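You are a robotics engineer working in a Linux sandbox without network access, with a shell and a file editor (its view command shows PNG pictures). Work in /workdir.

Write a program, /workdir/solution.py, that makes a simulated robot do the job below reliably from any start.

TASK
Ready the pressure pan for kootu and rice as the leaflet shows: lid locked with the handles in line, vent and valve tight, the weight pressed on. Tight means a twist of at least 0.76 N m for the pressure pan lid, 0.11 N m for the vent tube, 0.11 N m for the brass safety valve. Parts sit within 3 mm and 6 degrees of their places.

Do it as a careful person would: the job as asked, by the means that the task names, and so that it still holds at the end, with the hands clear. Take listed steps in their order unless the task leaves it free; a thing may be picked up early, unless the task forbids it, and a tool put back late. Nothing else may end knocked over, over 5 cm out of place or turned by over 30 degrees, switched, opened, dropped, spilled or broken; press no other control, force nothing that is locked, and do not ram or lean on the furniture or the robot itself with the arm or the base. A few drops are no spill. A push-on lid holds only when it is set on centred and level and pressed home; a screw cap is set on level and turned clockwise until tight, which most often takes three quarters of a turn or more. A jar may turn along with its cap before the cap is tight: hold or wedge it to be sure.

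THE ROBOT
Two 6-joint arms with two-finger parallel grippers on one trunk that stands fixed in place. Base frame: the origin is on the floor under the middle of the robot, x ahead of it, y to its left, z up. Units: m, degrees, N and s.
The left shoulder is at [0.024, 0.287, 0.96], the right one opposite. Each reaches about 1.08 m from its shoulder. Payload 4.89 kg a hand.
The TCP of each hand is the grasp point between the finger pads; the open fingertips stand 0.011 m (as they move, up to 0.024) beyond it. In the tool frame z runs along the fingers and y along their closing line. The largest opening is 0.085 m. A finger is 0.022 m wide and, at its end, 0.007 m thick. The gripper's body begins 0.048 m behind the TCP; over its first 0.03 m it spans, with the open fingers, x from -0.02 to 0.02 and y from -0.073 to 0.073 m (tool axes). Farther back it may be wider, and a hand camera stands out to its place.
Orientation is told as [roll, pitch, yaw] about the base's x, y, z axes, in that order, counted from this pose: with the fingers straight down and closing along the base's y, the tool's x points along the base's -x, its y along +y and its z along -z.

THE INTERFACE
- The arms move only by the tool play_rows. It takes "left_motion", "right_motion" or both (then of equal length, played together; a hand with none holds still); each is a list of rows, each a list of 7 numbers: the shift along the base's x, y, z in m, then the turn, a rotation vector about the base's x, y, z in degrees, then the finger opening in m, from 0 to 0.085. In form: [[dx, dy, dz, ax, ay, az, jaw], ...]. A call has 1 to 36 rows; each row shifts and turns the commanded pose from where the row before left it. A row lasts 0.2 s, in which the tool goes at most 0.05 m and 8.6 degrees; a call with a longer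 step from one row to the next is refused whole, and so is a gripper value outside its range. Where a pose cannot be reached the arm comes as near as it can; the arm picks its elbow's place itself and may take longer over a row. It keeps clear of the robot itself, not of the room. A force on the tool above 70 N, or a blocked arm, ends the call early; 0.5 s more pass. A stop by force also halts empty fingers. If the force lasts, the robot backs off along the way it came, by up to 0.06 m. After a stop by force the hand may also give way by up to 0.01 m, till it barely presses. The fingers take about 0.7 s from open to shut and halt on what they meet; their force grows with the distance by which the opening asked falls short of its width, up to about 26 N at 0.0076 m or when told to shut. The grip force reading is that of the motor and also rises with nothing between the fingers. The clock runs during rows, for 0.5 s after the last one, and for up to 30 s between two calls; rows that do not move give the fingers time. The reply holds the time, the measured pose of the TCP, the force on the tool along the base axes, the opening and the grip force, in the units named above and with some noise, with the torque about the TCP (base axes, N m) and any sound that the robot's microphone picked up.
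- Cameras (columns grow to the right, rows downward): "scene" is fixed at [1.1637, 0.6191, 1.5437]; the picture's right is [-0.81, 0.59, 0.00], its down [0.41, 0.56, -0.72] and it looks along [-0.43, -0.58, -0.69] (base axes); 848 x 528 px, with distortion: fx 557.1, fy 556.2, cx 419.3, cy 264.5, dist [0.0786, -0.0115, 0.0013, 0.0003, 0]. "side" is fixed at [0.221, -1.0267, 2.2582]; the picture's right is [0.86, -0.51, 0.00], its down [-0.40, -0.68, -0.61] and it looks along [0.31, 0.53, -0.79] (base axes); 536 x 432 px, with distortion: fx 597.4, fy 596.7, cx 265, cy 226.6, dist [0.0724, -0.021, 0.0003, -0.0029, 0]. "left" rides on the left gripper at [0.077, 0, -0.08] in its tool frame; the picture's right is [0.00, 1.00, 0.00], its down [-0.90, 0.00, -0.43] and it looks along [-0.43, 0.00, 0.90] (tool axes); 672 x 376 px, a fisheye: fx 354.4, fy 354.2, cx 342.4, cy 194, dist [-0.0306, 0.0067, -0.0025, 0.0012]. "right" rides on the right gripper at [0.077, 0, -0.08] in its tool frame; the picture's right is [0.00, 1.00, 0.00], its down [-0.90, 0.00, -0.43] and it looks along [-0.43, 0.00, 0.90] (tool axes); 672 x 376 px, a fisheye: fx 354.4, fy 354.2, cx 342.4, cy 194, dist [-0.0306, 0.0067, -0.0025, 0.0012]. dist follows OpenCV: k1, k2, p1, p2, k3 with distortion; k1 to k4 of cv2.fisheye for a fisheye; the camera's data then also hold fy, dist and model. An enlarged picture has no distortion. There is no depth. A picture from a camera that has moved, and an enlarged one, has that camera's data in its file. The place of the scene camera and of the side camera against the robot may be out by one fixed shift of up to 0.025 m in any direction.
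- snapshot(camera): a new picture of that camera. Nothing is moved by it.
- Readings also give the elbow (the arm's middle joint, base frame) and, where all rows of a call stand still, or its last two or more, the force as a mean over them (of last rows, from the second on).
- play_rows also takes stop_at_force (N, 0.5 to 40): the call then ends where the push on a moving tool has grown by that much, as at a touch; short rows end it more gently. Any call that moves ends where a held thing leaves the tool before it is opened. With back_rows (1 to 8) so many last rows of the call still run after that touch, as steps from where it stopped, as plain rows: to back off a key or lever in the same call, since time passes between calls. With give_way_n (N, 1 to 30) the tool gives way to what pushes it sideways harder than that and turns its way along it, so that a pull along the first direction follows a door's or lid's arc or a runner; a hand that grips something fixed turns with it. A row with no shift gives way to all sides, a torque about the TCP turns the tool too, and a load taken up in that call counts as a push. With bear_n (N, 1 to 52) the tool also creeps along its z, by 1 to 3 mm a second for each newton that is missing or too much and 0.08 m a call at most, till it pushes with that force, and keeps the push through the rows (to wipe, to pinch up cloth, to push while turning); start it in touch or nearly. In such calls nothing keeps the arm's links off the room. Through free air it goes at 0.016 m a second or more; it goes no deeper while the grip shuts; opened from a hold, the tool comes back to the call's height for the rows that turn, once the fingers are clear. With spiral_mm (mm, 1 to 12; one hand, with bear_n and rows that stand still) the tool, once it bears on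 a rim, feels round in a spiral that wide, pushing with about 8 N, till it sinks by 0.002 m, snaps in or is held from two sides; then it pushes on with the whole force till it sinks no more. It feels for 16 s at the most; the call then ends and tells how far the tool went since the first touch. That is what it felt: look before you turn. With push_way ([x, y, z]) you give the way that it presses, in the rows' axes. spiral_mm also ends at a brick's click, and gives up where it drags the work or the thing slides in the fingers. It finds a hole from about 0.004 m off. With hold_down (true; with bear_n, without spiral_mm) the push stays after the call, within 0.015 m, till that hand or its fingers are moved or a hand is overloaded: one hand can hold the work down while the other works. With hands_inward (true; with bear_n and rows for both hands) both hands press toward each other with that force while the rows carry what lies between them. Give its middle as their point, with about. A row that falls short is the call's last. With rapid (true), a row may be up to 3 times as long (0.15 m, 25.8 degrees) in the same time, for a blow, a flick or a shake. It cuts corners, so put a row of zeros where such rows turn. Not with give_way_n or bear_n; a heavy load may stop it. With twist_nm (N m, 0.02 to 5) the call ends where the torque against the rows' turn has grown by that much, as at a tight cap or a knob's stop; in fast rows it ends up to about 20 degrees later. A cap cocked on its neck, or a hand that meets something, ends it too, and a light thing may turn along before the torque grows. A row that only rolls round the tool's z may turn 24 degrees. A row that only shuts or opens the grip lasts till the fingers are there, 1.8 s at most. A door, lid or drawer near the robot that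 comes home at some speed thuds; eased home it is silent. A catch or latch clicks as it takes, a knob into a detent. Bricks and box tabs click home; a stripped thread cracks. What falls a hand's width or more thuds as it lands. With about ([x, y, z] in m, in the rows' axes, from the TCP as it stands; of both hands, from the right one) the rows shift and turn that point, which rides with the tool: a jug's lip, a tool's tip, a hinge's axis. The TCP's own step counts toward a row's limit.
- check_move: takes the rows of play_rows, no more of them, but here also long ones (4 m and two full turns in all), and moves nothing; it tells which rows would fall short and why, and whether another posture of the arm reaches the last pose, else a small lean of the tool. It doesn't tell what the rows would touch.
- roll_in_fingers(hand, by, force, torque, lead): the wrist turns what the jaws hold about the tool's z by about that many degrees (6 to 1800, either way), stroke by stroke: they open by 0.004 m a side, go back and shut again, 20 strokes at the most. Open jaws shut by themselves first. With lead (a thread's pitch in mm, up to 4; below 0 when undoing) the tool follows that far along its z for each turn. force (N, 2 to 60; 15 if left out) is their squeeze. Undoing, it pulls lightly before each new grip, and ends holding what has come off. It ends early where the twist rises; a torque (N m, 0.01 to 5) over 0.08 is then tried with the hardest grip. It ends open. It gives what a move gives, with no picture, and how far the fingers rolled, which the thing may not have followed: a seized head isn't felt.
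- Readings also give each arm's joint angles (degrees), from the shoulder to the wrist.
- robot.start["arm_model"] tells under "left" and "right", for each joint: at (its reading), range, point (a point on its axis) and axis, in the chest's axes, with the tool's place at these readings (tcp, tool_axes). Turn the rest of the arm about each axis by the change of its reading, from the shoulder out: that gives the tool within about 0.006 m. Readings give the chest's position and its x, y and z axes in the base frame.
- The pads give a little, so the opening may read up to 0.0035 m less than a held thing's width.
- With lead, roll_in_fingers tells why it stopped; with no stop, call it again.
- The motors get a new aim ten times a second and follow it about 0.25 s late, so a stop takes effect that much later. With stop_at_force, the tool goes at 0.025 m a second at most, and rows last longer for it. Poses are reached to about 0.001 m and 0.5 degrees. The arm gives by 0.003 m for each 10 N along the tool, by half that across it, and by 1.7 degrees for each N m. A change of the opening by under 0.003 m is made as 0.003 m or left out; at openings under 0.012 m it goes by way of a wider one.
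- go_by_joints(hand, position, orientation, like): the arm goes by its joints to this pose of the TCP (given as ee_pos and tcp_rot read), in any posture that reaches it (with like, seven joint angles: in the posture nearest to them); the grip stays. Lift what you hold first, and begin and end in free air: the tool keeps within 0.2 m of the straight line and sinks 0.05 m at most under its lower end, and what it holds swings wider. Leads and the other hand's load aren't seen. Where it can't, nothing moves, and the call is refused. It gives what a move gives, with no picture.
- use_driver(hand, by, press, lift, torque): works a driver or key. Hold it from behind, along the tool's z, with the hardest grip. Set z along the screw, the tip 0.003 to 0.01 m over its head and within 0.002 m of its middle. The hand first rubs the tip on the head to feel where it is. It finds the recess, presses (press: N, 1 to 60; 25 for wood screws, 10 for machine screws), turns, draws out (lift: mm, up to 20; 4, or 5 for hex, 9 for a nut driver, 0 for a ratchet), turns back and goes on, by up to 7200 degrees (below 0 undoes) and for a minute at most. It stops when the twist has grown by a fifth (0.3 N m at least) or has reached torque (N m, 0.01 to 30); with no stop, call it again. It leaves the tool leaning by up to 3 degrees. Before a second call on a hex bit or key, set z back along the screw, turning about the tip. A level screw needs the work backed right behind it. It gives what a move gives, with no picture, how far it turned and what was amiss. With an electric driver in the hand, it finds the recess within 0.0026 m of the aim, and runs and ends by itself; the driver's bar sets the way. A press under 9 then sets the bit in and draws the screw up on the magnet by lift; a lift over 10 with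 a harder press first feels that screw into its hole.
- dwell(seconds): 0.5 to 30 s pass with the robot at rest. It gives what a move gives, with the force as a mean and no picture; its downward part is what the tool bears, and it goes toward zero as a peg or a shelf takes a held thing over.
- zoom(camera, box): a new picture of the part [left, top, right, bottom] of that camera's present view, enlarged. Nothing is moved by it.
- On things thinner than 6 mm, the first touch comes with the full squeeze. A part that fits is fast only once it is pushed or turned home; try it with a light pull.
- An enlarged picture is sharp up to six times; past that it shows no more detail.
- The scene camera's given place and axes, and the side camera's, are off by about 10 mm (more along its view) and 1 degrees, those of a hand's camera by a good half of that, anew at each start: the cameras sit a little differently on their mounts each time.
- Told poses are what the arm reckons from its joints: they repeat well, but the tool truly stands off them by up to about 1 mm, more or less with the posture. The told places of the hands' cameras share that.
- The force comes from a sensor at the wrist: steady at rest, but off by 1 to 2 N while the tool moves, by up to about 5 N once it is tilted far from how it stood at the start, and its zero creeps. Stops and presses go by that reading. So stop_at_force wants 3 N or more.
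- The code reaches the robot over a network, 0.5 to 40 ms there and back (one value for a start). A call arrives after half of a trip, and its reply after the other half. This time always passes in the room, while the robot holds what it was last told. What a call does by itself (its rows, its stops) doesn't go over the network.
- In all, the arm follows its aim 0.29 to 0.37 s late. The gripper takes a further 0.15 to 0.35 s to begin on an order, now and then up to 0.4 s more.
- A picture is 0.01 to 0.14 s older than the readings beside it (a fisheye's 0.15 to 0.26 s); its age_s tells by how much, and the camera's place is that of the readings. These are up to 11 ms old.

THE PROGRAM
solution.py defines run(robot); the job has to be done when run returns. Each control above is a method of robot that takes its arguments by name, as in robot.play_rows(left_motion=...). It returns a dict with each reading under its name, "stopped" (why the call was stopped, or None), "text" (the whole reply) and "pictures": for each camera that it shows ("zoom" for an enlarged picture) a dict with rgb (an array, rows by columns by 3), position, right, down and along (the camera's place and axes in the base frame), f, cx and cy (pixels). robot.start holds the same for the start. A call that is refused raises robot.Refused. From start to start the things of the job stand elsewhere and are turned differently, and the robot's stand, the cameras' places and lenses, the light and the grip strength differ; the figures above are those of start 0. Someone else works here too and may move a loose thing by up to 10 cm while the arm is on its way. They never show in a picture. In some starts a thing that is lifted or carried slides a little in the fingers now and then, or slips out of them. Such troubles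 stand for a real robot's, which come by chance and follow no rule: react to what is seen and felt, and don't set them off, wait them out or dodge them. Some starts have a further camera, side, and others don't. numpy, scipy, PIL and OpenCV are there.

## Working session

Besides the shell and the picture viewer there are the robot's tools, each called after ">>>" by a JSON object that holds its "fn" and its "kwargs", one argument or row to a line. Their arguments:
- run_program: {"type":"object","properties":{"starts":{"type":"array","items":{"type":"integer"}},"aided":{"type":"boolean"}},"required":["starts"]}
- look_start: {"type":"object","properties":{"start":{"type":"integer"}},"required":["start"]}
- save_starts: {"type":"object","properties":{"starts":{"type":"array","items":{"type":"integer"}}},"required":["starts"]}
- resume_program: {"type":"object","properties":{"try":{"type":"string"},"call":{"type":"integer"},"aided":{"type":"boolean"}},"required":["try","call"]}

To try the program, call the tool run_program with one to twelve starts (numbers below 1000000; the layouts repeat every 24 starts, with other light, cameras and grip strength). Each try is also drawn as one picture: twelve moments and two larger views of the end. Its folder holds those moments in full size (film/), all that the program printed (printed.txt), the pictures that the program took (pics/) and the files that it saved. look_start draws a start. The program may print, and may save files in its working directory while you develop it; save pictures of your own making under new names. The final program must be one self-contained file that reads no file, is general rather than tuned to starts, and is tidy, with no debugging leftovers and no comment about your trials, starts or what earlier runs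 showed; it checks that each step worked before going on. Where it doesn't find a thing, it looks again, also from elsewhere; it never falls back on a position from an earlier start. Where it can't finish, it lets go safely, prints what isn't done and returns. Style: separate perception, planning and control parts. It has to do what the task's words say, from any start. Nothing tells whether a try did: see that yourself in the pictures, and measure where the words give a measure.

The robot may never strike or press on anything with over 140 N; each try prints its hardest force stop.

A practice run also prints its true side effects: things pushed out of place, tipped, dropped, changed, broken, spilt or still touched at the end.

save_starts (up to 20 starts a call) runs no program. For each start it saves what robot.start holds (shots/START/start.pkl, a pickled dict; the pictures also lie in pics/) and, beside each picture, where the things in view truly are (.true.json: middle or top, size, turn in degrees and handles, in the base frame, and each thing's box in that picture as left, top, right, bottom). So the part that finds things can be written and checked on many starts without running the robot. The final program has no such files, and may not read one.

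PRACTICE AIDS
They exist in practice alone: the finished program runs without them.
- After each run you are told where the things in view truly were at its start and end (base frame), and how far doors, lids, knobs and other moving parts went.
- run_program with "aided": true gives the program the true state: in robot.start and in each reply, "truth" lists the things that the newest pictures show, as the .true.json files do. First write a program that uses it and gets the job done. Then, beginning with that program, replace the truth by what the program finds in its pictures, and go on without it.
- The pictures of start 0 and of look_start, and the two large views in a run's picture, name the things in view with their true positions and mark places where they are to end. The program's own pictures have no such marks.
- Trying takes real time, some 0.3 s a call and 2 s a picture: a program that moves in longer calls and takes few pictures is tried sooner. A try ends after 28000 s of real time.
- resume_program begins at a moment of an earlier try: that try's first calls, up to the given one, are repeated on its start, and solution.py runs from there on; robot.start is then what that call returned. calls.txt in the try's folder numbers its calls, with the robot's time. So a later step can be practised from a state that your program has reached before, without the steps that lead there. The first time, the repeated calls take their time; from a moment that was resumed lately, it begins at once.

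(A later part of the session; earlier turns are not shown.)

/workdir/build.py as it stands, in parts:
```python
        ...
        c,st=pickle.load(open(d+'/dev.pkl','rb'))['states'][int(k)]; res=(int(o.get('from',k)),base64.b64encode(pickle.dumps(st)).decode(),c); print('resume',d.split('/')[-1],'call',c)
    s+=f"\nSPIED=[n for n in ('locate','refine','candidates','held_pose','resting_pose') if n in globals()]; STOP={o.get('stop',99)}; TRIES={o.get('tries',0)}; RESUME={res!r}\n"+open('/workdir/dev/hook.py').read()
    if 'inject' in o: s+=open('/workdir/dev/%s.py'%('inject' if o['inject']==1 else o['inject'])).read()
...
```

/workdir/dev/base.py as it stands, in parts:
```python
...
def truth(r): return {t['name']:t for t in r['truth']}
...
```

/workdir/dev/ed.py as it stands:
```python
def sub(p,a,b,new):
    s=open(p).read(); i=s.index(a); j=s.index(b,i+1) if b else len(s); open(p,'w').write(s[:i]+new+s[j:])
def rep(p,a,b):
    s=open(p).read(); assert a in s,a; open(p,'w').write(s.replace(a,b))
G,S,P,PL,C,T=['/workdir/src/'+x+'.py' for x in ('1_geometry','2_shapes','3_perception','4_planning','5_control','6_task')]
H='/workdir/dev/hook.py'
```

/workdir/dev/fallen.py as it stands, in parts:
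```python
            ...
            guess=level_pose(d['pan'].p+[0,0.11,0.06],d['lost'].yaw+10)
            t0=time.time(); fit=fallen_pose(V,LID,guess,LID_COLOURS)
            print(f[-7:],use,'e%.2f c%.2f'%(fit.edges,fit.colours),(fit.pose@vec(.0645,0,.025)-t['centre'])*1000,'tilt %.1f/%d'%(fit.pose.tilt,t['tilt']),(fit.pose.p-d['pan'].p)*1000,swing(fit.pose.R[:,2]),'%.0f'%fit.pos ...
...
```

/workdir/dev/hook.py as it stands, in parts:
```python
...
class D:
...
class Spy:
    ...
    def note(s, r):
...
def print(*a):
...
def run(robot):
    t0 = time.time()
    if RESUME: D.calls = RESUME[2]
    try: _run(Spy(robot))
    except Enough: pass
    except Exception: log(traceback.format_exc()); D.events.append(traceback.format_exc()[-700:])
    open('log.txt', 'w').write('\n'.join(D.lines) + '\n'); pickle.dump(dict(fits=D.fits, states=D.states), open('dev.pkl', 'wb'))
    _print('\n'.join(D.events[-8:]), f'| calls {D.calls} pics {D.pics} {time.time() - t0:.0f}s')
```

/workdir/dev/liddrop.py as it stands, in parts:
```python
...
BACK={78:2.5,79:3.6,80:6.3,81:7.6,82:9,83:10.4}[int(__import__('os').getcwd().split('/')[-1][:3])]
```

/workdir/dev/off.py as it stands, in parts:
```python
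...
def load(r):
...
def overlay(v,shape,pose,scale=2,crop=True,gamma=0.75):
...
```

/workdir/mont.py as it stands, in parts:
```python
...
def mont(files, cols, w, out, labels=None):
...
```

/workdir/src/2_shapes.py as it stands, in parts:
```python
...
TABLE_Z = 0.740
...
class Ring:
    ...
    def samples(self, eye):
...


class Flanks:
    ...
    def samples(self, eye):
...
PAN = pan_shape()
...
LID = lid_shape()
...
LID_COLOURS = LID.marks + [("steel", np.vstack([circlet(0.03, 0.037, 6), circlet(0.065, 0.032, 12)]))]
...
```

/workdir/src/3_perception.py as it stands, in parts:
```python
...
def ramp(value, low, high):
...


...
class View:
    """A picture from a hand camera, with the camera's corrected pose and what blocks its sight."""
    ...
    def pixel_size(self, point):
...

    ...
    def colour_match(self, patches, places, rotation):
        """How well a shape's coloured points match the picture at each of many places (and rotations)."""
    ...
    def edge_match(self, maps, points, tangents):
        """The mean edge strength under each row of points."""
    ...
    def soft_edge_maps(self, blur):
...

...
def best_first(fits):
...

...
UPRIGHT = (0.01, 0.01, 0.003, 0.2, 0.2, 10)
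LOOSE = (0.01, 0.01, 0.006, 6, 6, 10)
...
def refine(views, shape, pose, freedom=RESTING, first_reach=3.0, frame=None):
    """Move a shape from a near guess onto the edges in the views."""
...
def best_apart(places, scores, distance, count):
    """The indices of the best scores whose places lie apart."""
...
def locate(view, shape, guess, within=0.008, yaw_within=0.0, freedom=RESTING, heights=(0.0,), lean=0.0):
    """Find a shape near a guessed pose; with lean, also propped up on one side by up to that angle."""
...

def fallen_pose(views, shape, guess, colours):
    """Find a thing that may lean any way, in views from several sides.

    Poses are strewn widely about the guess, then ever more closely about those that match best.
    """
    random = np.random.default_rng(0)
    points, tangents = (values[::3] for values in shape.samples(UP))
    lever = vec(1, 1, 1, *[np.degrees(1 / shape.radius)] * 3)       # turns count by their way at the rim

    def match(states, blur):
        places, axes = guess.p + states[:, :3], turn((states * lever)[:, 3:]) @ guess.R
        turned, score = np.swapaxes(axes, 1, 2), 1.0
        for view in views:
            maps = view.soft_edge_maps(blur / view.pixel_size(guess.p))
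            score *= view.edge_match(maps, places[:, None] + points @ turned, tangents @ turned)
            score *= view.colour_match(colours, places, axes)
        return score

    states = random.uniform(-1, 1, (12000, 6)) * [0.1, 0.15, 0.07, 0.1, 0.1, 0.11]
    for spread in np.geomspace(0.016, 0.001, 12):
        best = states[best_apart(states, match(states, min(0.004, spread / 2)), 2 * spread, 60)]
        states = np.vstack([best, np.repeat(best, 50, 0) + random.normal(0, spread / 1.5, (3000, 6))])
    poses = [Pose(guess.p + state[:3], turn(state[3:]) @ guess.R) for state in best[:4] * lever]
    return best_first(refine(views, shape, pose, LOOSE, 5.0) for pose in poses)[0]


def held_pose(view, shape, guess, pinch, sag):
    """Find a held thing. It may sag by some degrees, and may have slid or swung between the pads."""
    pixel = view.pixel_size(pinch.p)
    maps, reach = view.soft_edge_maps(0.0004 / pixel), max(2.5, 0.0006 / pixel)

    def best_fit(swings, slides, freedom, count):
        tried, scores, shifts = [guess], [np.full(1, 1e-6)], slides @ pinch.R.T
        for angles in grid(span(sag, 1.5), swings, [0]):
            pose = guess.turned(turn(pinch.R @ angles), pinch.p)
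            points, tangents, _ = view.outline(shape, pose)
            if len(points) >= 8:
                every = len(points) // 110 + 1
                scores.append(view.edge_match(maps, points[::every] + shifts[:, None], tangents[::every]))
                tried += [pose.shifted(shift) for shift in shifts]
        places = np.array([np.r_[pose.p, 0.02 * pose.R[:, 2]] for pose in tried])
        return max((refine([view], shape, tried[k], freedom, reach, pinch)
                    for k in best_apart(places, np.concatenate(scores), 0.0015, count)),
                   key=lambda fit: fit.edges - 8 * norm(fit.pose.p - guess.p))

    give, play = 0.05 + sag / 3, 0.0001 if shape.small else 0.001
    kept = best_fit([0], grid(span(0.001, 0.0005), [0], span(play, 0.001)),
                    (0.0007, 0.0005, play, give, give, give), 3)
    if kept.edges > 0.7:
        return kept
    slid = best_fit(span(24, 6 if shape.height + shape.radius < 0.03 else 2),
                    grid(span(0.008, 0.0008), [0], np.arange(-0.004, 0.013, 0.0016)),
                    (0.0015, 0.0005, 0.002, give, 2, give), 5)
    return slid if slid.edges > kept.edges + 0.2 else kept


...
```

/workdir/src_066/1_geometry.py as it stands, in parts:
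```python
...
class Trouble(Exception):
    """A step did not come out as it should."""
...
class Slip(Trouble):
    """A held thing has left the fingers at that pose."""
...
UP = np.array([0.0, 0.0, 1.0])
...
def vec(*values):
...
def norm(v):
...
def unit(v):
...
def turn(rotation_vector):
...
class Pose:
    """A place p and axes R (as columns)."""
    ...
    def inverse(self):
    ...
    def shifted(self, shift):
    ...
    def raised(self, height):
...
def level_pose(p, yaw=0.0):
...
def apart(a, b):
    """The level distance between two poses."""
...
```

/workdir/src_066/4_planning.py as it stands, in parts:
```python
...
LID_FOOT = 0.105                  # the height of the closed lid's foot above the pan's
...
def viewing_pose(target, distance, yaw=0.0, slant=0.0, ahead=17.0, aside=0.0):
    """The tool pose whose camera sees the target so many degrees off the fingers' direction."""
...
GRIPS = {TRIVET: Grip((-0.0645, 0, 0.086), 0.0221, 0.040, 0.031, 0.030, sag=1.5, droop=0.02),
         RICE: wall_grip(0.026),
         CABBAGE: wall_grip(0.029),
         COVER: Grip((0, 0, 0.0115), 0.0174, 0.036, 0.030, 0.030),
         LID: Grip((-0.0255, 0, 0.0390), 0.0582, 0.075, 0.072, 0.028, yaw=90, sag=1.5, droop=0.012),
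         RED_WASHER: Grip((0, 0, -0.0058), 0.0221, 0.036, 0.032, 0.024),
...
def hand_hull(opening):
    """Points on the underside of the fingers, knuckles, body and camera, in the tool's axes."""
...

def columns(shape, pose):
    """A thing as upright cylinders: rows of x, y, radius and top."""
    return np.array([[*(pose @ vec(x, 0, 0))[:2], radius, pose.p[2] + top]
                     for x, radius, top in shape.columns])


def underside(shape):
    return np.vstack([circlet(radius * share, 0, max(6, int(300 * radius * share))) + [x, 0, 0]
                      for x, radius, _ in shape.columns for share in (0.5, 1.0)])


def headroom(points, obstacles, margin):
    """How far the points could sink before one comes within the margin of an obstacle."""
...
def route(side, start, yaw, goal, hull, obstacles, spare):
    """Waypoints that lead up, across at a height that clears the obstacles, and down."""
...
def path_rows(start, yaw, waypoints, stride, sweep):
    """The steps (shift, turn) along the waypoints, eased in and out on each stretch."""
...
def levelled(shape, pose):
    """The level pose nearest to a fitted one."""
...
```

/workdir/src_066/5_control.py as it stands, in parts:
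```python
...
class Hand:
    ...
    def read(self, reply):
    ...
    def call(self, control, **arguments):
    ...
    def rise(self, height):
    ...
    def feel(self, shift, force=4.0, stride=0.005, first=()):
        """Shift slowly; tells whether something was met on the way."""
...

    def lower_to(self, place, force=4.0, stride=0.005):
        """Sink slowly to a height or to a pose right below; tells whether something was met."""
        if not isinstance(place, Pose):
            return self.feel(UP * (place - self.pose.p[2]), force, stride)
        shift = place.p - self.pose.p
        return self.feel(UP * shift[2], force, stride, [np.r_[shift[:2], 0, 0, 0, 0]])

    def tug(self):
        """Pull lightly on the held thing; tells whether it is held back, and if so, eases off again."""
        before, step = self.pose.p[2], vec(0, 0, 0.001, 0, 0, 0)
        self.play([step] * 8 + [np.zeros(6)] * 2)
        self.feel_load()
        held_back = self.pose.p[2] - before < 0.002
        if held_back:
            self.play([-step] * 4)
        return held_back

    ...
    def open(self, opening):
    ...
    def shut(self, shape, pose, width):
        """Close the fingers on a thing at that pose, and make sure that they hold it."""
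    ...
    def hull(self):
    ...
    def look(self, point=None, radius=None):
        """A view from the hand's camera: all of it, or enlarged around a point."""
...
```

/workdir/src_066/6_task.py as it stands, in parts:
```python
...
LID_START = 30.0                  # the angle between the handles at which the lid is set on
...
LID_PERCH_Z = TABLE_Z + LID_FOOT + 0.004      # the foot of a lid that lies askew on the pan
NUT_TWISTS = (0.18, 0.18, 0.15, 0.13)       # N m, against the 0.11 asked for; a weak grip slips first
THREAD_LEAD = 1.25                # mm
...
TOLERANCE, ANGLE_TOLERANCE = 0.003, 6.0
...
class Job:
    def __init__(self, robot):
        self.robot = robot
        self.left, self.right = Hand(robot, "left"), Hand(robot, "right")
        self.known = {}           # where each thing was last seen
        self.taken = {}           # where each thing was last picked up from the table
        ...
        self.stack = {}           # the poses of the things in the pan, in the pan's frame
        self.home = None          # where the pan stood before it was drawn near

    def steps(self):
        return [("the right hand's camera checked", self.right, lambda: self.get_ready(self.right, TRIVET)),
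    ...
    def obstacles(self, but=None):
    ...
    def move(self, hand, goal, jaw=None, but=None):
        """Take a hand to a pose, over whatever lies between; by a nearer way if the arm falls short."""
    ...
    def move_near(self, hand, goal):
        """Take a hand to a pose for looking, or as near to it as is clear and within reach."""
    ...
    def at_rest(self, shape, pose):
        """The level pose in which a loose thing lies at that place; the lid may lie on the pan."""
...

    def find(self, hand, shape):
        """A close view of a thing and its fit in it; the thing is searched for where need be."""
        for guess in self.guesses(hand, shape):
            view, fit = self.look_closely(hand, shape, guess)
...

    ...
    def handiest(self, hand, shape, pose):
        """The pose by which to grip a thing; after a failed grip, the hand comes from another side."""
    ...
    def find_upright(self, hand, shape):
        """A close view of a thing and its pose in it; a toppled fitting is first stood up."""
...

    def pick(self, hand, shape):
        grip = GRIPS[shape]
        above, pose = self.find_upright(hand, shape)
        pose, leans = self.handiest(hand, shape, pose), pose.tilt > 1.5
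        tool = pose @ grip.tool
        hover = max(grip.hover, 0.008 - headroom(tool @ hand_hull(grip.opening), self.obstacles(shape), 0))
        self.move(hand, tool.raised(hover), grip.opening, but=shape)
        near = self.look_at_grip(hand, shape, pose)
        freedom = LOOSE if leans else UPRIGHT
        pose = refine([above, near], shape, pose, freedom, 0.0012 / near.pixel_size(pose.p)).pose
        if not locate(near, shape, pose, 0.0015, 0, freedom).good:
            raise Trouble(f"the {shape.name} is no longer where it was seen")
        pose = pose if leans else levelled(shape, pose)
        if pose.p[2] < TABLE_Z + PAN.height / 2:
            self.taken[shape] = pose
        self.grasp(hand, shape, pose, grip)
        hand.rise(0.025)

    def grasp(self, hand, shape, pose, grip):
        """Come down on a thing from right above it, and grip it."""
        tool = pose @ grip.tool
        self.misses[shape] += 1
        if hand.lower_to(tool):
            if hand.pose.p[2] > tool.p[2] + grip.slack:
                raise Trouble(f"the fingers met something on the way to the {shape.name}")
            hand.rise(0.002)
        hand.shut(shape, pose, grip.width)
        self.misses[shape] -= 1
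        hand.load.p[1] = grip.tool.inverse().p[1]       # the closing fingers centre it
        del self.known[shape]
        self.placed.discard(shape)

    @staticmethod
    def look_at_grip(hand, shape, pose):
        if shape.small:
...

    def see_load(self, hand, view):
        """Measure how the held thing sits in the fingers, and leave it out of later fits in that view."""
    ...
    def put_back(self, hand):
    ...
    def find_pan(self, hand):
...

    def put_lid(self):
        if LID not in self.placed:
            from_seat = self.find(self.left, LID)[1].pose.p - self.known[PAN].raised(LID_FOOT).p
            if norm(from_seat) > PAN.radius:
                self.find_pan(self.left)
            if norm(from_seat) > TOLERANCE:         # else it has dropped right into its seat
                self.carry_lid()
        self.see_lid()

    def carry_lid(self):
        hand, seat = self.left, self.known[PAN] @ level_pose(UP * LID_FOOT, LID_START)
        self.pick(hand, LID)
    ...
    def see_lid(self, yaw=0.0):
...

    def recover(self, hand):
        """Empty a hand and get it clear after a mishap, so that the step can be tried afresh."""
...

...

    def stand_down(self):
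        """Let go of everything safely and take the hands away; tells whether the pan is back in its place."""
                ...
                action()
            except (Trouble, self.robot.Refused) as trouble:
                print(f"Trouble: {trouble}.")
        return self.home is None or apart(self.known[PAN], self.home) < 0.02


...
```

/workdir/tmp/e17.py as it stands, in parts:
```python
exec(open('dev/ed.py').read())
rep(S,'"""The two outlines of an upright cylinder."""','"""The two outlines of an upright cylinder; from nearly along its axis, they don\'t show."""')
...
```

```bash
cd /workdir && cp src_066/2_shapes.py src/2_shapes.py && python3 - <<'EOF'
exec(open('dev/ed.py').read())
rep(P,'def fallen_pose(views, shape, guess, colours):','def fallen_pose(views, shape, guess):')
rep(P,'view.colour_match(colours, places, axes)','view.colour_match(shape.colours + shape.marks, places, axes)')
rep('/workdir/dev/fallen.py',',LID_COLOURS','')
EOF
python3 dev/fallen.py "[(1,3),(3,5),(1,3,5)]"
```

```text
077.pkl (1, 3) e0.69 c0.95 [ 1.64  0.41 -0.45] tilt 41.4/41 [ 12.46 105.56  67.88] [-40.83   6.88   0.  ] -130 4.9s
077.pkl (3, 5) e0.65 c0.95 [-0.23  0.16  0.19] tilt 40.8/41 [ 11.81 105.58  69.42] [-40.37   6.02   0.  ] -130 5.0s
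077.pkl (1, 3, 5) e0.60 c0.95 [ 0.11 -0.21 -0.43] tilt 40.8/41 [ 12.07 105.27  68.76] [-40.3   6.1   0. ] -130 6.3s
078.pkl (1, 3) e0.63 c0.95 [ 1.33  0.99 -0.06] tilt 41.5/41 [  8.63 109.16  67.29] [-41.29   4.28   0.  ] -120 4.4s
078.pkl (3, 5) e0.62 c0.95 [ 0.67 -0.31 -0.51] tilt 40.8/41 [  8.59 108.31  67.36] [-40.61   4.14   0.  ] -121 4.9s
078.pkl (1, 3, 5) e0.58 c0.95 [ 0.5  -0.75 -0.23] tilt 40.5/41 [  8.37 108.29  67.8 ] [-40.31   3.98   0.  ] -121 6.8s
079.pkl (1, 3) e0.61 c0.93 [1.47 0.83 0.92] tilt 40.5/40 [  7.06 108.15  69.47] [-40.23   4.76   0.  ] -142 4.9s
079.pkl (3, 5) e0.63 c0.93 [0.24 0.64 0.28] tilt 40.1/40 [  6.59 107.86  69.57] [-39.88   4.38   0.  ] -143 4.7s
079.pkl (1, 3, 5) e0.58 c0.93 [0.53 0.27 0.16] tilt 40.0/40 [  6.76 107.79  69.39] [-39.78   4.29   0.  ] -143 6.1s
080.pkl (1, 3) e0.70 c0.95 [ 0.96  1.49 -0.77] tilt 42.6/42 [ 10.84 100.95  70.15] [-42.15   6.03   0.  ] -131 4.1s
080.pkl (3, 5) e0.66 c0.95 [-0.16  0.29 -0.76] tilt 41.9/42 [ 10.19 100.21  70.64] [-41.51   5.81   0.  ] -131 4.1s
080.pkl (1, 3, 5) e0.62 c0.95 [ 0.5  -0.01 -1.74] tilt 41.8/42 [ 10.78 100.09  69.67] [-41.35   5.83   0.  ] -131 6.0s
081.pkl (1, 3) e0.66 c0.95 [ 0.35  0.99 -0.94] tilt 39.8/40 [ 23.66 131.19  64.04] [-38.95   8.21   0.  ] -129 4.4s
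081.pkl (3, 5) e0.67 c0.95 [-0.45  0.4  -0.29] tilt 39.3/40 [ 23.12 130.95  64.98] [-38.47   8.13   0.  ] -129 4.9s
081.pkl (1, 3, 5) e0.62 c0.95 [ 0.19 -0.03 -1.05] tilt 39.1/40 [ 23.64 130.82  64.27] [-38.2    8.17   0.  ] -129 6.1s
082.pkl (1, 3) e0.68 c0.95 [ 0.37  0.13 -1.63] tilt 28.6/29 [ 30.02 184.6   49.9 ] [-28.37   3.51   0.  ] -124 5.2s
082.pkl (3, 5) e0.66 c0.95 [0.22 1.66 0.19] tilt 29.7/29 [ 29.91 184.88  50.89] [-29.37   4.16   0.  ] -125 4.8s
082.pkl (1, 3, 5) e0.63 c0.95 [ 0.44  1.39 -0.21] tilt 29.4/29 [ 30.07 184.95  50.69] [-29.1    4.03   0.  ] -124 6.7s
083.pkl (1, 3) e0.67 c0.95 [ 0.35  0.53 -0.52] tilt 25.2/25 [ 26.82 206.51  46.53] [-23.63   8.8    0.  ] -116 4.5s
083.pkl (3, 5) e0.64 c0.95 [-0.09  0.58 -0.26] tilt 25.2/25 [ 26.63 206.44  46.8 ] [-23.61   8.82   0.  ] -116 3.5s
083.pkl (1, 3, 5) e0.63 c0.95 [0.44 1.05 0.13] tilt 25.5/25 [ 26.9  206.73  46.91] [-23.81   9.14   0.  ] -116 5.4s
```

View /workdir/tmp/a.png

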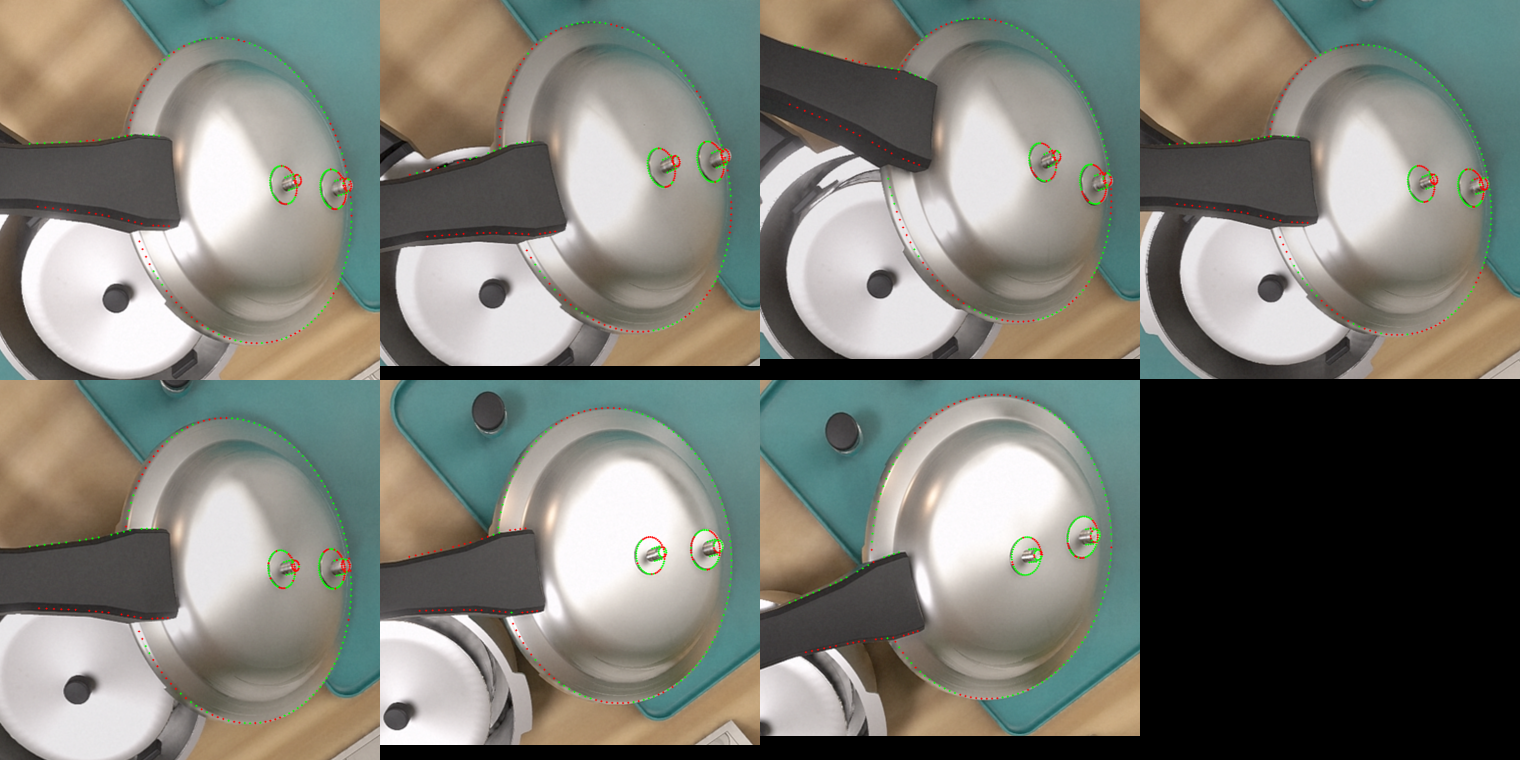

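```bash
cd /workdir && python3 - <<'EOF'
exec(open('dev/ed.py').read())
sub(PL,'def columns(shape','def underside(','''def columns(shape, pose):
    """A thing as upright cylinders: rows of x, y, radius and top."""
    along, radii, heights = np.array(shape.columns).T
    x, y, z = (pose @ np.c_[along, 0 * along, heights]).T
    return np.c_[x, y, radii, z + radii * np.sin(np.radians(pose.tilt))]


''')
sub(C,'    def lower_to(self','    def tug(self','''    def lower_to(self, place, force=4.0, stride=0.005, axis=UP):
        """Sink slowly to a height or, along an axis, to a pose below; tells whether something was met."""
        if not isinstance(place, Pose):
            return self.feel(UP * (place - self.pose.p[2]), force, stride)
        shift = place.p - self.pose.p
        down = axis * (shift @ axis)
        return self.feel(down, force, stride, [np.r_[shift - down, 0, 0, 0]])

''')
rep(T,'''NUT_TWISTS =''','''STEEP = 8.0                       # a lid that leans more than this has fallen against something
NUT_TWISTS =''')
rep(T,'''    def find(self, hand, shape):
        """A close view of a thing and its fit in it; the thing is searched for where need be."""
''','''    def look_for_fallen_lid(self):
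        """Look at the pan's left side from high up, since a lid that leans on it has its handle in the air."""
        hand, middle, views = self.left, self.known[PAN].p + [0, 0.11, 0.11], []
        for yaw in (-20, -90):
            self.move_near(hand, viewing_pose(middle, 0.40, yaw, ahead=38))
            views.append(hand.look(middle, 0.2))
        return views[0], fallen_pose(views, LID, level_pose(middle - UP * 0.045, self.known[LID].yaw))

    def find(self, hand, shape):
        """A view of a thing and its fit in it; the thing is searched for where need be."""
        if shape is LID and LID in self.taken and apart(self.known[LID], self.taken[LID]) > 0.03:
            view, fit = self.look_for_fallen_lid()
            if fit.sure:
                self.known[LID] = fit.pose
                if fit.pose.tilt > STEEP:
                    return view, fit
''')
sub(T,'    def pick(self','    @staticmethod\n    def look_at_grip','''    def pick(self, hand, shape):
        grip = GRIPS[shape]
        above, pose = self.find_upright(hand, shape)
        pose, leans = self.handiest(hand, shape, pose), pose.tilt > 1.5
        tool, axis = pose @ grip.tool, pose.R[:, 2] if pose.tilt > STEEP else UP
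        hover = max(grip.hover, 0.008 - headroom(tool @ hand_hull(grip.opening), self.obstacles(shape), 0))
        self.move(hand, tool.shifted(axis * hover), grip.opening, but=shape)
        near = self.look_at_grip(hand, shape, pose)
        freedom = LOOSE if leans else UPRIGHT
        pose = refine([above, near], shape, pose, freedom, 0.0012 / near.pixel_size(pose.p)).pose
        if not locate(near, shape, pose, 0.0015, 0, freedom).good:
            raise Trouble(f"the {shape.name} is no longer where it was seen")
        pose = pose if leans else levelled(shape, pose)
        if pose.p[2] < TABLE_Z + 0.03:
            self.taken[shape] = pose
        self.grasp(hand, shape, pose, grip, axis)
        hand.rise(0.025)

    def grasp(self, hand, shape, pose, grip, axis=UP):
        """Come down on a thing along an axis, and grip it."""
        tool = pose @ grip.tool
        self.misses[shape] += 1
        if hand.lower_to(tool, axis=axis):
            if (hand.pose.p - tool.p) @ axis > grip.slack:
                raise Trouble(f"the fingers met something on the way to the {shape.name}")
            hand.rise(0.002)
        hand.shut(shape, pose, grip.width)
        self.misses[shape] -= 1
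        hand.load.p[1] = grip.tool.inverse().p[1]       # the closing fingers centre it
        del self.known[shape]
        self.placed.discard(shape)

''')
rep(P,'[0.1, 0.15, 0.07, 0.1, 0.1, 0.11]','[0.11, 0.17, 0.07, 0.1, 0.1, 0.11]')
rep('/workdir/build.py',"'resting_pose')","'resting_pose','fallen_pose')")
EOF
cat > dev/liddrop_t.py <<'EOF'

# ---------------------------------------------------------------- DEV: own drops of the lid, to try the recovery
def let_fall(self, goal, back):
    hand = self.left
    way = route(hand.side, hand.pose, hand.wound, goal, hand.hull(), self.obstacles(), 0.006)[:2]
    rows = path_rows(hand.pose, hand.wound, way, 0.03, 8.0) + [np.zeros(6)] * 2
    k = len(rows) - 2 - back
    rest = [[*map(float, r), 0.064] for r in rows[k:k + 3]]
    hand.call("play_rows", left_motion=[[*map(float, r), 0.0] for r in rows[:k]] + rest)
    s = Slip(LID, hand.pose @ hand.load); hand.holds = hand.load = None; hand.jaw = 0.064
    return s
_carry = Job.carry_lid
def carry_lid(self):
    h = self.left
    if not BACK: return _carry(self)
    self.pick(h, LID)
    D.home = getattr(D, 'home', self.taken[LID])
    if apart(h.pose @ h.load, D.home) > 0.02:
        self.move(h, D.home.raised(0.03) @ h.load.inverse())
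        self.see_load(h, h.look()); self.taken[LID] = D.home
    seat = self.known[PAN] @ level_pose(UP * LID_FOOT, LID_START)
    raise let_fall(self, seat.raised(0.022) @ h.load.inverse(), BACK.pop(0))
Job.carry_lid = carry_lid
_lff = Job.look_for_fallen_lid
def look_for_fallen_lid(self):
    v, f = _lff(self); t = D.truth.get(LID)
    print('fallen e%.2f tilt %.0f' % (f.edges, f.pose.tilt), (f.pose.p - self.known[PAN].p) * 1000, t and (t['tilt'], (f.pose @ vec(.0645, 0, .025) - t['centre']) * 1000))
    return v, f
Job.look_for_fallen_lid = look_for_fallen_lid
EOF
cat > ld.sh <<'EOF'
#!/bin/bash
# ld.sh RUN.START BACKLIST
cd /workdir; (cat dev/liddrop_t.py; echo "BACK=$2") > dev/liddrop.py; ./build.py inject=liddrop resume=$1:8 stop=${3:-10} tries=9
EOF
sed -i 's/D.events\[-8:\]/D.events[-16:]/' dev/hook.py; ./ld.sh 57.521 "[5,10,1,3]"
```

```text
resume 057_start521 call 147
```

>>> {"fn": "resume_program", "kwargs": {
  "try": "057_start521",
  "call": 147,
  "aided": true
}}

```text
start 521: the program ran to its end; ended at 1578 s after 341 calls; force stops 0; side effects: small cooker is still touched; picture: runs/084_start521/film.png
truly, at the start (base frame, m): pressure pan middle [0.799, 0.044, 0.796], turned -177.0 degrees; lifting trivet middle [0.714, -0.189, 0.794], turned -87.0 degrees; rice pan middle [0.715, -0.387, 0.766], turned -87.0 degrees; cabbage pan middle [0.888, -0.198, 0.766], turned -87.0 degrees; flat pan cover middle [0.887, -0.378, 0.755], turned -87.0 degrees; red washer middle [0.688, 0.502, 0.754], turned -88.0 degrees; black washer middle [0.693, 0.362, 0.754], turned -88.0 degrees; pressure pan lid middle [0.853, 0.368, 0.769], turned -88.0 degrees; vent tube middle [0.691, 0.432, 0.765], turned -88.0 degrees; brass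 safety valve middle [0.695, 0.292, 0.752], turned -88.0 degrees; small whistle weight middle [0.698, 0.222, 0.767], turned -88.0 degrees; teal tray middle [0.803, 0.366, 0.748], turned -88.0 degrees; teal tray middle [0.797, -0.283, 0.746], turned -87.0 degrees
truly, at the end (base frame, m): pressure pan middle [0.73, 0.047, 0.796], turned -178.0 degrees; lifting trivet middle [0.797, 0.049, 0.795], turned 1.0 degrees; cabbage pan middle [0.797, 0.048, 0.813], turned -84.0 degrees; flat pan cover middle [0.797, 0.049, 0.841], turned -86.0 degrees; red washer middle [0.688, 0.503, 0.754], turned -88.0 degrees; black washer middle [0.693, 0.363, 0.754], turned -88.0 degrees; pressure pan lid middle [0.732, 0.047, 0.87], turned -178.0 degrees; vent tube middle [0.691, 0.433, 0.765], turned -88.0 degrees; brass safety valve middle [0.695, 0.293, 0.752], turned -88.0 degrees; small whistle weight middle [0.697, 0.223, 0.767], turned -88.0 degrees; leaflet middle [1.119, 0.027, 0.873], turned -89.0 degrees; teal tray middle [0.797, -0.283, 0.746], turned -87.0 degrees; teal tray middle [0.803, 0.366, 0.748], turned -88.0 degrees
8@293: fallen e0.26 tilt 52 [ 8.1 82.1 42.2] (41, array([ 12. ,  -8.8, -22.1]))
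8@329: Trouble: the lid was not found.
8@334: fallen e0.32 tilt 50 [ 9.8 98.9 57. ] (40, array([ 3.5, -5. , -9.8]))
8@372: Trouble: the lid was not found.
8@377: fallen e0.65 tilt 40 [  6.4 112.5  67.6] (40, array([ 0.9,  1.8, -1. ]))
8@383: fallen e0.66 tilt 41 [  9.7 111.7  68.6] (40, array([0.5, 2.6, 0.1]))
8@391: Trouble: the lid slipped out of the fingers.
8@396: fallen e0.66 tilt 22 [ 30.1 242.5  42.1] (22, array([0.3, 0.9, 0.5]))
8@402: fallen e0.65 tilt 22 [ 30.6 242.4  42.7] (22, array([0.1, 0.9, 1.1]))
8@410: Trouble: the lid slipped out of the fingers.
8@415: fallen e0.61 tilt 2 [  1.5   3.3 107.5] (3, array([-1.1, -0.4, -1.6]))
8@421: fallen e0.25 tilt 54 [-64.3  47.2  36.5] (3, array([-57.6,  28.7, -78.6]))
8@431: Trouble: the lid slipped out of the fingers.
8@436: fallen e0.64 tilt 41 [  3.8 102.8  68.8] (42, array([-0.5,  0.6,  0.5]))
8@442: fallen e0.67 tilt 42 [  5.5 102.9  67.3] (42, array([ 0.4,  1.4, -1. ]))
9@488: The lid is locked with 1.59 N m, 1.4 degrees off the line. | calls 488 pics 141 3822s
```

```bash
cd /workdir; mkdir -p tmp/keep/084_start521 && cp runs/084_start521/pics/* tmp/keep/084_start521/; grep -E "!!!" runs/084_start521/log.txt | cut -c1-150 | head -12; python3 - <<'EOF'
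import sys; sys.path.insert(0,'/workdir/dev')
from off import *
F=[f for f in load(84) if f['kind']=='fallen_pose']
ims=[]
for f in (F[0],F[-3]):
    ims+=[overlay(v,LID,f['pose'],1,False) for v in views(f)]
mont(ims,4,390,'tmp/a.png')
print([f['id'] for f in F])
EOF
```

```text
[161 340s] !!! Trouble: the lid slipped out of the fingers.
[166 349s] !!! fallen e0.26 tilt 54 [12.1 75.5 45.1] (42, array([  9.9,  -9.7, -19.3]))
[204 526s] !!! Trouble: the lid was not found.
[209 541s] !!! fallen e0.28 tilt 45 [ 31.9 -23.2  68.3] (41, array([  95.9, -168. ,  -74.2]))
[245 717s] !!! Trouble: the lid was not found.
[250 730s] !!! fallen e0.41 tilt 49 [ 10.7 100.2  71.9] (41, array([ 2.7, -1.7, -2.5]))
[288 924s] !!! Trouble: the lid was not found.
[293 937s] !!! fallen e0.26 tilt 52 [ 8.1 82.1 42.2] (41, array([ 12. ,  -8.8, -22.1]))
[329 1107s] !!! Trouble: the lid was not found.
[334 1120s] !!! fallen e0.32 tilt 50 [ 9.8 98.9 57. ] (40, array([ 3.5, -5. , -9.8]))
[372 1308s] !!! Trouble: the lid was not found.
[377 1321s] !!! fallen e0.65 tilt 40 [  6.4 112.5  67.6] (40, array([ 0.9,  1.8, -1. ]))
['84#6', '84#50', '84#93', '84#137', '84#180', '84#224', '84#227', '84#231', '84#234', '84#238', '84#240', '84#245', '84#248']
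```

View /workdir/tmp/a.png

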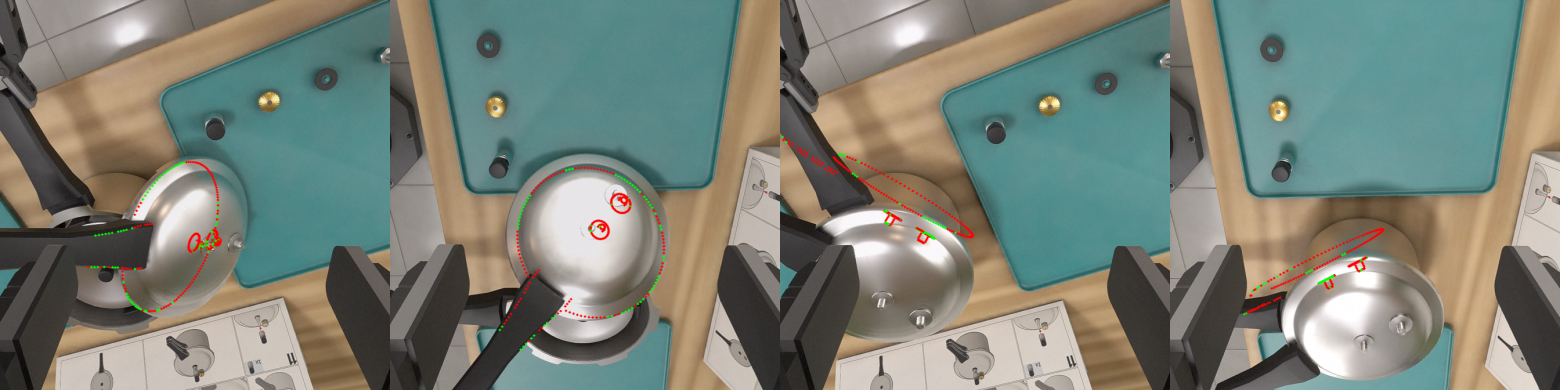

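```bash
cd /workdir && nproc && python3 - <<'EOF'
exec(open('dev/ed.py').read())
sub(P,'def fallen_pose(','def held_pose(','''def fallen_pose(views, shape, guess, random):
    """Find a flat thing that may lean any way, in views from several sides.

    Poses are strewn widely about the guess, then ever more closely about those that match best.
    """
    points, tangents = (values[::3] for values in shape.samples(UP))
    lever = np.radians(shape.radius)                # turns count by their way at the rim
    states = random.uniform(-1, 1, (12000, 6)) * [0.11, 0.17, 0.07, 50 * lever, 35 * lever, 60 * lever]
    for spread in np.geomspace(0.016, 0.001, 12):
        axes = turn(states[:, 3:] / lever) @ guess.R
        lowest = TABLE_Z + shape.radius * norm(axes[:, :2, 2])
        states[:, 2] = np.maximum(states[:, 2], lowest - guess.p[2])
        places, turned, scores = guess.p + states[:, :3], np.swapaxes(axes, 1, 2), 1.0
        for view in views:
            maps = view.soft_edge_maps(min(0.004, spread / 2) / view.pixel_size(guess.p))
            facing = ramp(axes[..., 2] @ unit(view.camera.p - guess.p), 0.2, 0.6)
            scores *= view.edge_match(maps, places[:, None] + points @ turned, tangents @ turned)
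            scores *= view.colour_match(shape.colours + shape.marks, places, axes) * facing
        best = best_apart(states, scores, 2 * spread, 60)
        states = np.vstack([states[best], random.normal(np.repeat(states[best], 50, 0), spread / 1.5)])
    return best_first(refine(views, shape, Pose(places[k], axes[k]), LOOSE, 5.0) for k in best[:4])[0]


''')
EOF
cat > dev/fallen.py <<'EOF'
import os; os.environ['OMP_NUM_THREADS']=os.environ['OPENBLAS_NUM_THREADS']='1'
import sys; sys.path.insert(0,'/workdir/dev')
from off import *
from multiprocessing import Pool
cv2.setNumThreads(1)
S=[]
for f in sorted(glob.glob('/workdir/tmp/ld/*.pkl')):
    d=pickle.load(open(f,'rb'))
    V=[View(v['pic'],Pose(*v['corr']),Pose(*v['tool']),v['opening'],v['gains']) for v in d['views']]
    S.append((f[-7:],[V[5],V[3]],level_pose(d['pan'][0]+[0,.11,.065],Pose(*d['lost']).yaw)))
S=S[1::2]
for r in sys.argv[2:]:
    r,_,ids=r.partition(':')
    F=[f for f in load(r) if f['kind']=='fallen_pose']
    S+=[(f['id'],views(f),f['guess']) for k,f in enumerate(F) if not ids or str(k) in ids.split(',')]
def one(a):
    n,V,g=S[a[0]]; t=time.time(); fit=fallen_pose(V,LID,g,np.random.default_rng(a[1])); return '%.2f/%2.0f'%(fit.edges,fit.pose.tilt),time.time()-t
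if __name__=='__main__':
    N=int(sys.argv[1])
    with Pool(os.cpu_count()) as p: R=p.map(one,[(k,s) for k in range(len(S)) for s in range(N)])
    for k in range(len(S)): print(S[k][0],*[r[0] for r in R[k*N:k*N+N]])
    print(np.mean([r[1] for r in R]))
EOF
time python3 dev/fallen.py 5 84:0,1,7,9,10,11
```

```text
2
078.pkl 0.63/41 0.62/41 0.63/41 0.62/41 0.62/41
080.pkl 0.67/42 0.66/42 0.66/42 0.67/42 0.66/42
082.pkl 0.65/30 0.65/29 0.65/30 0.65/30 0.65/30
84#6 0.67/42 0.69/42 0.68/42 0.67/42 0.69/42
84#50 0.66/41 0.66/42 0.67/41 0.66/42 0.66/42
84#231 0.66/22 0.66/22 0.66/22 0.67/22 0.67/22
84#238 0.61/ 2 0.62/ 2 0.61/ 2 0.61/ 2 0.61/ 2
84#240 0.60/ 2 0.62/ 2 0.61/ 2 0.62/ 2 0.60/ 2
84#245 0.63/41 0.65/41 0.64/41 0.64/41 0.65/41
3.577257940504286
real	1m24.922s
user	2m27.888s
sys	0m8.564s
```

```bash
cd /workdir && awk '/^\[43[0-9] |^\[44[0-9] |^\[45[0-9] /' runs/084_start521/log.txt | sed 's/T \[[^]]*\]//' | cut -c1-210 | grep -v "go<move " | head -50
```

```text
[430 1463s]    #244 held_pose LID 131_left [853.6 432.2 769.8] y-89.8 t0.5 e0.59 c0.93 dg [ 1.7 -0.4 -1.9] err [ 0.7 -0.3 -0.2] -0.8 1.2s
[431 1469s] L let_fall<carry_lid  [818.1  60.9 938.6] [  0.5   0.4 -58.4] w63.8 F [ 2.1  0.8 -0.7]   => CABBAGE[797.  47. 791.] y-85 t0 RED_WASHER[688. 503. 753.] y-88 t0 LID[809.8 176.5 840. ] y-127 t42
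[431 1469s] !!! Trouble: the lid slipped out of the fingers.
[432 1471s] L go<rise  [818.2  60.8 978.7] [  0.5   0.4 -58.4] w63.8 F [ 1.8  0.6 -0.3]    
[436 1478s]    #245 fallen_pose LID 133_zoom [801.4 150.5 808.8] y-120.5 t41.2 e0.64 c0.94 dg [ 3.8 -7.2  3.8] err [ -8.4 -26.  -31.2] 6.5 4.2s
[436 1478s] !!! fallen e0.64 tilt 41 [  3.8 102.8  68.8] (42, array([-0.5,  0.6,  0.5]))
[438 1486s]    #246 resting_pose PAN 134_zoom [796.9  48.1 739.9] y-179.2 t0.0 e0.46 c0.86 dg [-0.6  0.4 -0.1] err [ 0.4 -0.2 -0.1] -1.2 0.4s
[438 1486s]    #247 refine PAN 134_zoom [796.9  48.2 739.9] y-179.2 t0.1 e0.46 c0.86 dg [ 0.   0.1 -0. ] err [ 0.4 -0.1 -0.1] -1.2 0.0s
[442 1493s]    #248 fallen_pose LID 136_zoom [802.4 150.9 807.3] y-120.7 t41.5 e0.67 c0.94 dg [ 5.5 -7.1  2.3] err [ -7.4 -25.6 -32.7] 6.3 3.6s
[442 1493s] !!! fallen e0.67 tilt 42 [  5.5 102.9  67.3] (42, array([ 0.4,  1.4, -1. ]))
[444 1502s]    #249 refine LID 137_left [802.1 150.5 807.7] y-121.1 t41.4 e0.51 c0.78 dg [-0.4 -0.4  0.5] err [ -7.7 -26.  -32.3] 5.9 0.1s
[444 1502s]    #250 locate LID 137_left [800.8 150.6 807.4] y-120.7 t41.2 e0.60 c0.53 dg [-1.2  0.2 -0.3] err [ -9.  -25.9 -32.6] 6.3 0.1s
[445 1504s] L lower_to<grasp {'stop_at_force': 4.0} [817.1 205.  836.8] [-38.1 -17.8 -24.7] w75.2 F [ 1.1  1.4 -0.7]    
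[446 1506s] L shut<grasp  [817.1 205.1 836.8] [-38.1 -17.8 -24.6] w58.5 F [ 1.3  1.1 -0.5]    
[447 1508s] L go<rise  [816.7 205.  861.6] [-38.1 -17.8 -24.6] w58.5 F [ 1.4  1.  -5.2]   => LID[809.8 176.5 864. ] y-127 t41
[449 1512s]    #251 held_pose LID 138_left [796.4  49.4 866.3] y-148.7 t0.2 e0.56 c0.74 dg [-0.7  1.1 -0.9] err [-0.3  0.2  0.3] -0.7 1.3s
[450 1514s] L go<set_down  [819.7  60.2 925.5] [ -0.4   0.  -59. ] w58.5 F [ 2.   0.6 -4.4]   => CABBAGE[797.  48. 791.] y-85 t0
[451 1516s] L lower_to<set_down {'stop_at_force': 5.0} [819.6  60.  912.7] [ -0.4   0.  -59. ] w58.5 F [ 2.   0.4 -4.3]   => CABBAGE[797.  47. 791.] y-85 t0 LID[796.7  49.2 854. ] y-148 t1
[452 1518s] L lower_to<set_down {'stop_at_force': 4.0} [819.5  59.9 904.6] [ -0.5   0.1 -59.1] w58.5 F [ 1.1  0.9 -6.1]  {'stopped': 'touch'} => RICE[797.  46. 752.] y-83 t0 CABBAGE[797.  48. 791.] y-85 t0 COVE
[453 1521s] L swivel<carry_lid {'bear_n': 10} [821.4  56.  904.5] [ -0.4  -0.1 -68.6] w58.5 F [-1.1  2.   5.7]   => LID[796.8  48.2 845. ] y-158 t0
[454 1523s] L open<leave  [821.3  56.  904.5] [ -0.5  -0.4 -68.6] w71.8 F [ 1.4  0.7 -1.1]    
[455 1525s] L go<rise  [821.3  55.8 928.6] [ -0.1  -0.1 -69.1] w71.8 F [ 2.   0.8 -0.6]    
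[456 1526s] L go<rise  [821.3  56.  934.6] [ -0.5  -0.4 -68.6] w71.8 F [ 2.2  0.5 -0.5]    
[458 1530s]    #252 locate LID 139_zoom [797.2  48.5 845.5] y-157.9 t0.1 e0.65 c0.91 dg [0.5 0.6 0.2] err [0.4 0.3 0.5] 0.1 0.4s
[458 1530s]    #253 locate LID 139_zoom [796.9  48.5 845.9] y-157.9 t0.1 e0.66 c0.91 dg [-0.3  0.   0.4] err [0.1 0.3 0.9] 0.1 0.1s
[458 1530s] ==== STEP 9 the lid locked
```

```bash
cd /workdir && grep -n "PAN\[" runs/084_start521/log.txt | sed -E 's/(\] [LR] [a-z_<]+).*(PAN\[[^]]*\] y[-0-9]*).*/\1 \2/' | cut -c1-100 | head -20; awk '/^\[16[1-9] |^\[17[0-9] /' runs/084_start521/log.txt | grep " L " | sed 's/T \[[^]]*\]//' | cut -c1-200 | head -14
```

```text
4:[152 322s] L go<move PAN[801.6  46.2 740. ] y-179
97:[214 573s] L go<move PAN[800.6  46.2 740. ] y-179
146:[242 710s] L go<move PAN[800.6  47.3 740. ] y-178
148:[244 717s] L go<move PAN[800.6  47.2 740. ] y-179
153:[249 730s] L go<move PAN[800.6  48.3 740. ] y-178
168:[257 771s] L go<move PAN[799.6  48.3 740. ] y-178
224:[294 945s] L go<move PAN[798.6  48.3 740. ] y-178
331:[355 1238s] L go<move PAN[797.6  48.3 740. ] y-178
404:[418 1434s] L go<move PAN[796.6  48.3 740. ] y-178
464:[471 1552s] L swivel<turn_lid PAN[796.6  49.3 740. ] y-178
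[161 340s] L let_fall<carry_lid  [826.5 101.  938.4] [ -0.4   0.1 -52.7] w63.8 F [ 0.8  0.2 -0.2]   => TRIVET[802.  47. 745.] y1 t0 CABBAGE[802.  46. 791.] y-85 t0 COVER[802.  47. 830.] y-86 t0 LID[81
[162 342s] L go<rise  [826.3 101.3 978.1] [ -0.4   0.1 -52.6] w63.8 F [ 0.8  0.  -0.4]    
[163 346s] L go<move  [ 642.7  214.5 1084.9] [ -0.1   0.1 -20.1] w85.1 F [ 0.2  0.3 -0.4]    
[165 349s] L go<move  [ 801.9  325.8 1086.1] [  0.1  -0.2 -89.8] w85.1 F [ 0.5 -0.3 -0.3]   => LID[817.4 172.8 840. ] y-136 t42
[167 356s] L go<move  [ 794.3  101.6 1047.2] [ -0.1   0.  -53.4] w85.1 F [ 0.5 -0.1 -0.2]    
[169 365s] L go<move  [ 746.2   85.1 1020.2] [0.  0.1 0.1] w85.1 F [ 0.6 -0.1 -0.2]    
[171 380s] L go<move  [ 659.4  320.  1019.9] [0.1 0.1 0.1] w85.1 F [ 0.2  0.4 -0.1]    
[173 391s] L go<move  [ 792.5   93.4 1047.9] [ -0.1   0.1 -91.9] w85.1 F [ 0.6 -0.1 -0.1]    
[175 399s] L go<move  [ 807.8   78.1 1048. ] [  0.2   0.  -45.9] w85.1 F [ 0.2  0.1 -0. ]    
[177 408s] L go<move  [ 659.9  499.6 1020.1] [-0.1 -0.4  0.1] w85.1 F [ 0.6  0.1 -0. ]    
[179 419s] L go<move  [ 659.3  140.4 1019.7] [-0.1  0.2  0.2] w85.1 F [ 0.5 -0.5 -0. ]    
```

```bash
cd /workdir && python3 - <<'EOF'
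exec(open('dev/ed.py').read())
rep(T,'''            self.move_near(hand, viewing_pose(middle, 0.40, yaw, ahead=38))
            views.append(hand.look(middle, 0.2))
        return views[0], fallen_pose(views, LID, level_pose(middle - UP * 0.045, self.known[LID].yaw))
''','''            self.move_near(hand, viewing_pose(middle, 0.40, yaw, 18, 20))
            views.append(hand.look(middle, 0.22))
        guess = level_pose(middle - UP * 0.045, self.known[LID].yaw)
        return views[0], fallen_pose(views, LID, guess, self.random)
''')
rep(T,"apart(self.known[LID], self.taken[LID]) > 0.03:","apart(self.known[LID], self.known[PAN]) < 0.3:")
rep(T,'''        self.home = None          # where the pan stood before it was drawn near
''','''        self.home = None          # where the pan stood before it was drawn near
        self.random = np.random.default_rng(0)
''')
sub(T,'    def put_lid(self','    def carry_lid(self','''    def put_lid(self):
        if LID not in self.placed:
            lid = self.find(self.left, LID)[1].pose
            from_seat = norm(lid.p - self.known[PAN].raised(LID_FOOT).p)
            if from_seat > PAN.radius and lid.tilt < STEEP:     # else it hides the pan
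                self.find_pan(self.left)
            if from_seat > TOLERANCE:                           # else it has dropped right into its seat
                self.carry_lid()
        self.see_lid()

''')
EOF
grep -n "del self.known\|self.known\[LID\]" src/6_task.py | head -20; sed -i 's/tries=9/tries=${4:-3}/' ld.sh; ./ld.sh 57.519 "[7,2,12,4]" 10 3
```

```text
157:        guess = level_pose(middle - UP * 0.045, self.known[LID].yaw)
162:        if shape is LID and LID in self.taken and apart(self.known[LID], self.known[PAN]) < 0.3:
165:                self.known[LID] = fit.pose
253:        del self.known[shape]
558:        hand, guess = self.left, self.known[LID]
564:        self.known[LID] = levelled(LID, fit.pose).at_height(TABLE_Z + LID_FOOT)
565:        return self.known[LID]
584:        hand, grip, lid = self.left, LID_HANDLE_GRIP, self.known[LID]
602:            self.known[LID] = hand.pose @ hand.load
652:        seat = self.measure(stud, self.known[LID] @ Pose(SEATS[stud]))
resume 057_start519 call 140
```

```bash
cd /workdir && python3 - <<'EOF'
exec(open('dev/ed.py').read())
sub(T,'    def recover(self','    def stand_down(self','''    def note(self, trouble):
        print(f"Trouble: {trouble}.")
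        if isinstance(trouble, Slip):       # it is looked for first right below where it was missed
            self.known[trouble.shape] = self.at_rest(trouble.shape, trouble.pose)

    def recover(self, hand):
        """Empty a hand and get it clear after a mishap, so that the step can be tried afresh."""
        if hand.holds in GRIPS and hand.holds not in self.placed:
            try:
                hand.rise(0.03)
                return self.put_back(hand)
            except Trouble as trouble:
                self.note(trouble)
                if hand.holds:
                    hand.lower_to(TABLE_Z)
                    self.known[hand.holds] = hand.pose @ hand.load
        if hand.jaw == 0:
            hand.open(min(0.085, max(hand.width + 0.009, 0.0125)))
        with suppress(Trouble):
            hand.rise(0.04)

    def attempt(self, hand, step, tries=6):
        """Try a step till it works; a slip, which tells nothing about the step, counts for less."""
        while True:
            try:
                return step()
            except Trouble as trouble:
                self.note(trouble)
                self.recover(hand)
                tries -= 0.5 if isinstance(trouble, Slip) else 1
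                if tries <= 0:
                    raise

''')
rep(T,'''            except (Trouble, self.robot.Refused) as trouble:
                print(f"Trouble: {trouble}.")
''','''            except (Trouble, self.robot.Refused) as trouble:
                self.note(trouble)
''')
EOF
./ld.sh 57.519 "[7,2,12,4]" 10 3
```

```text
resume 057_start519 call 140
```

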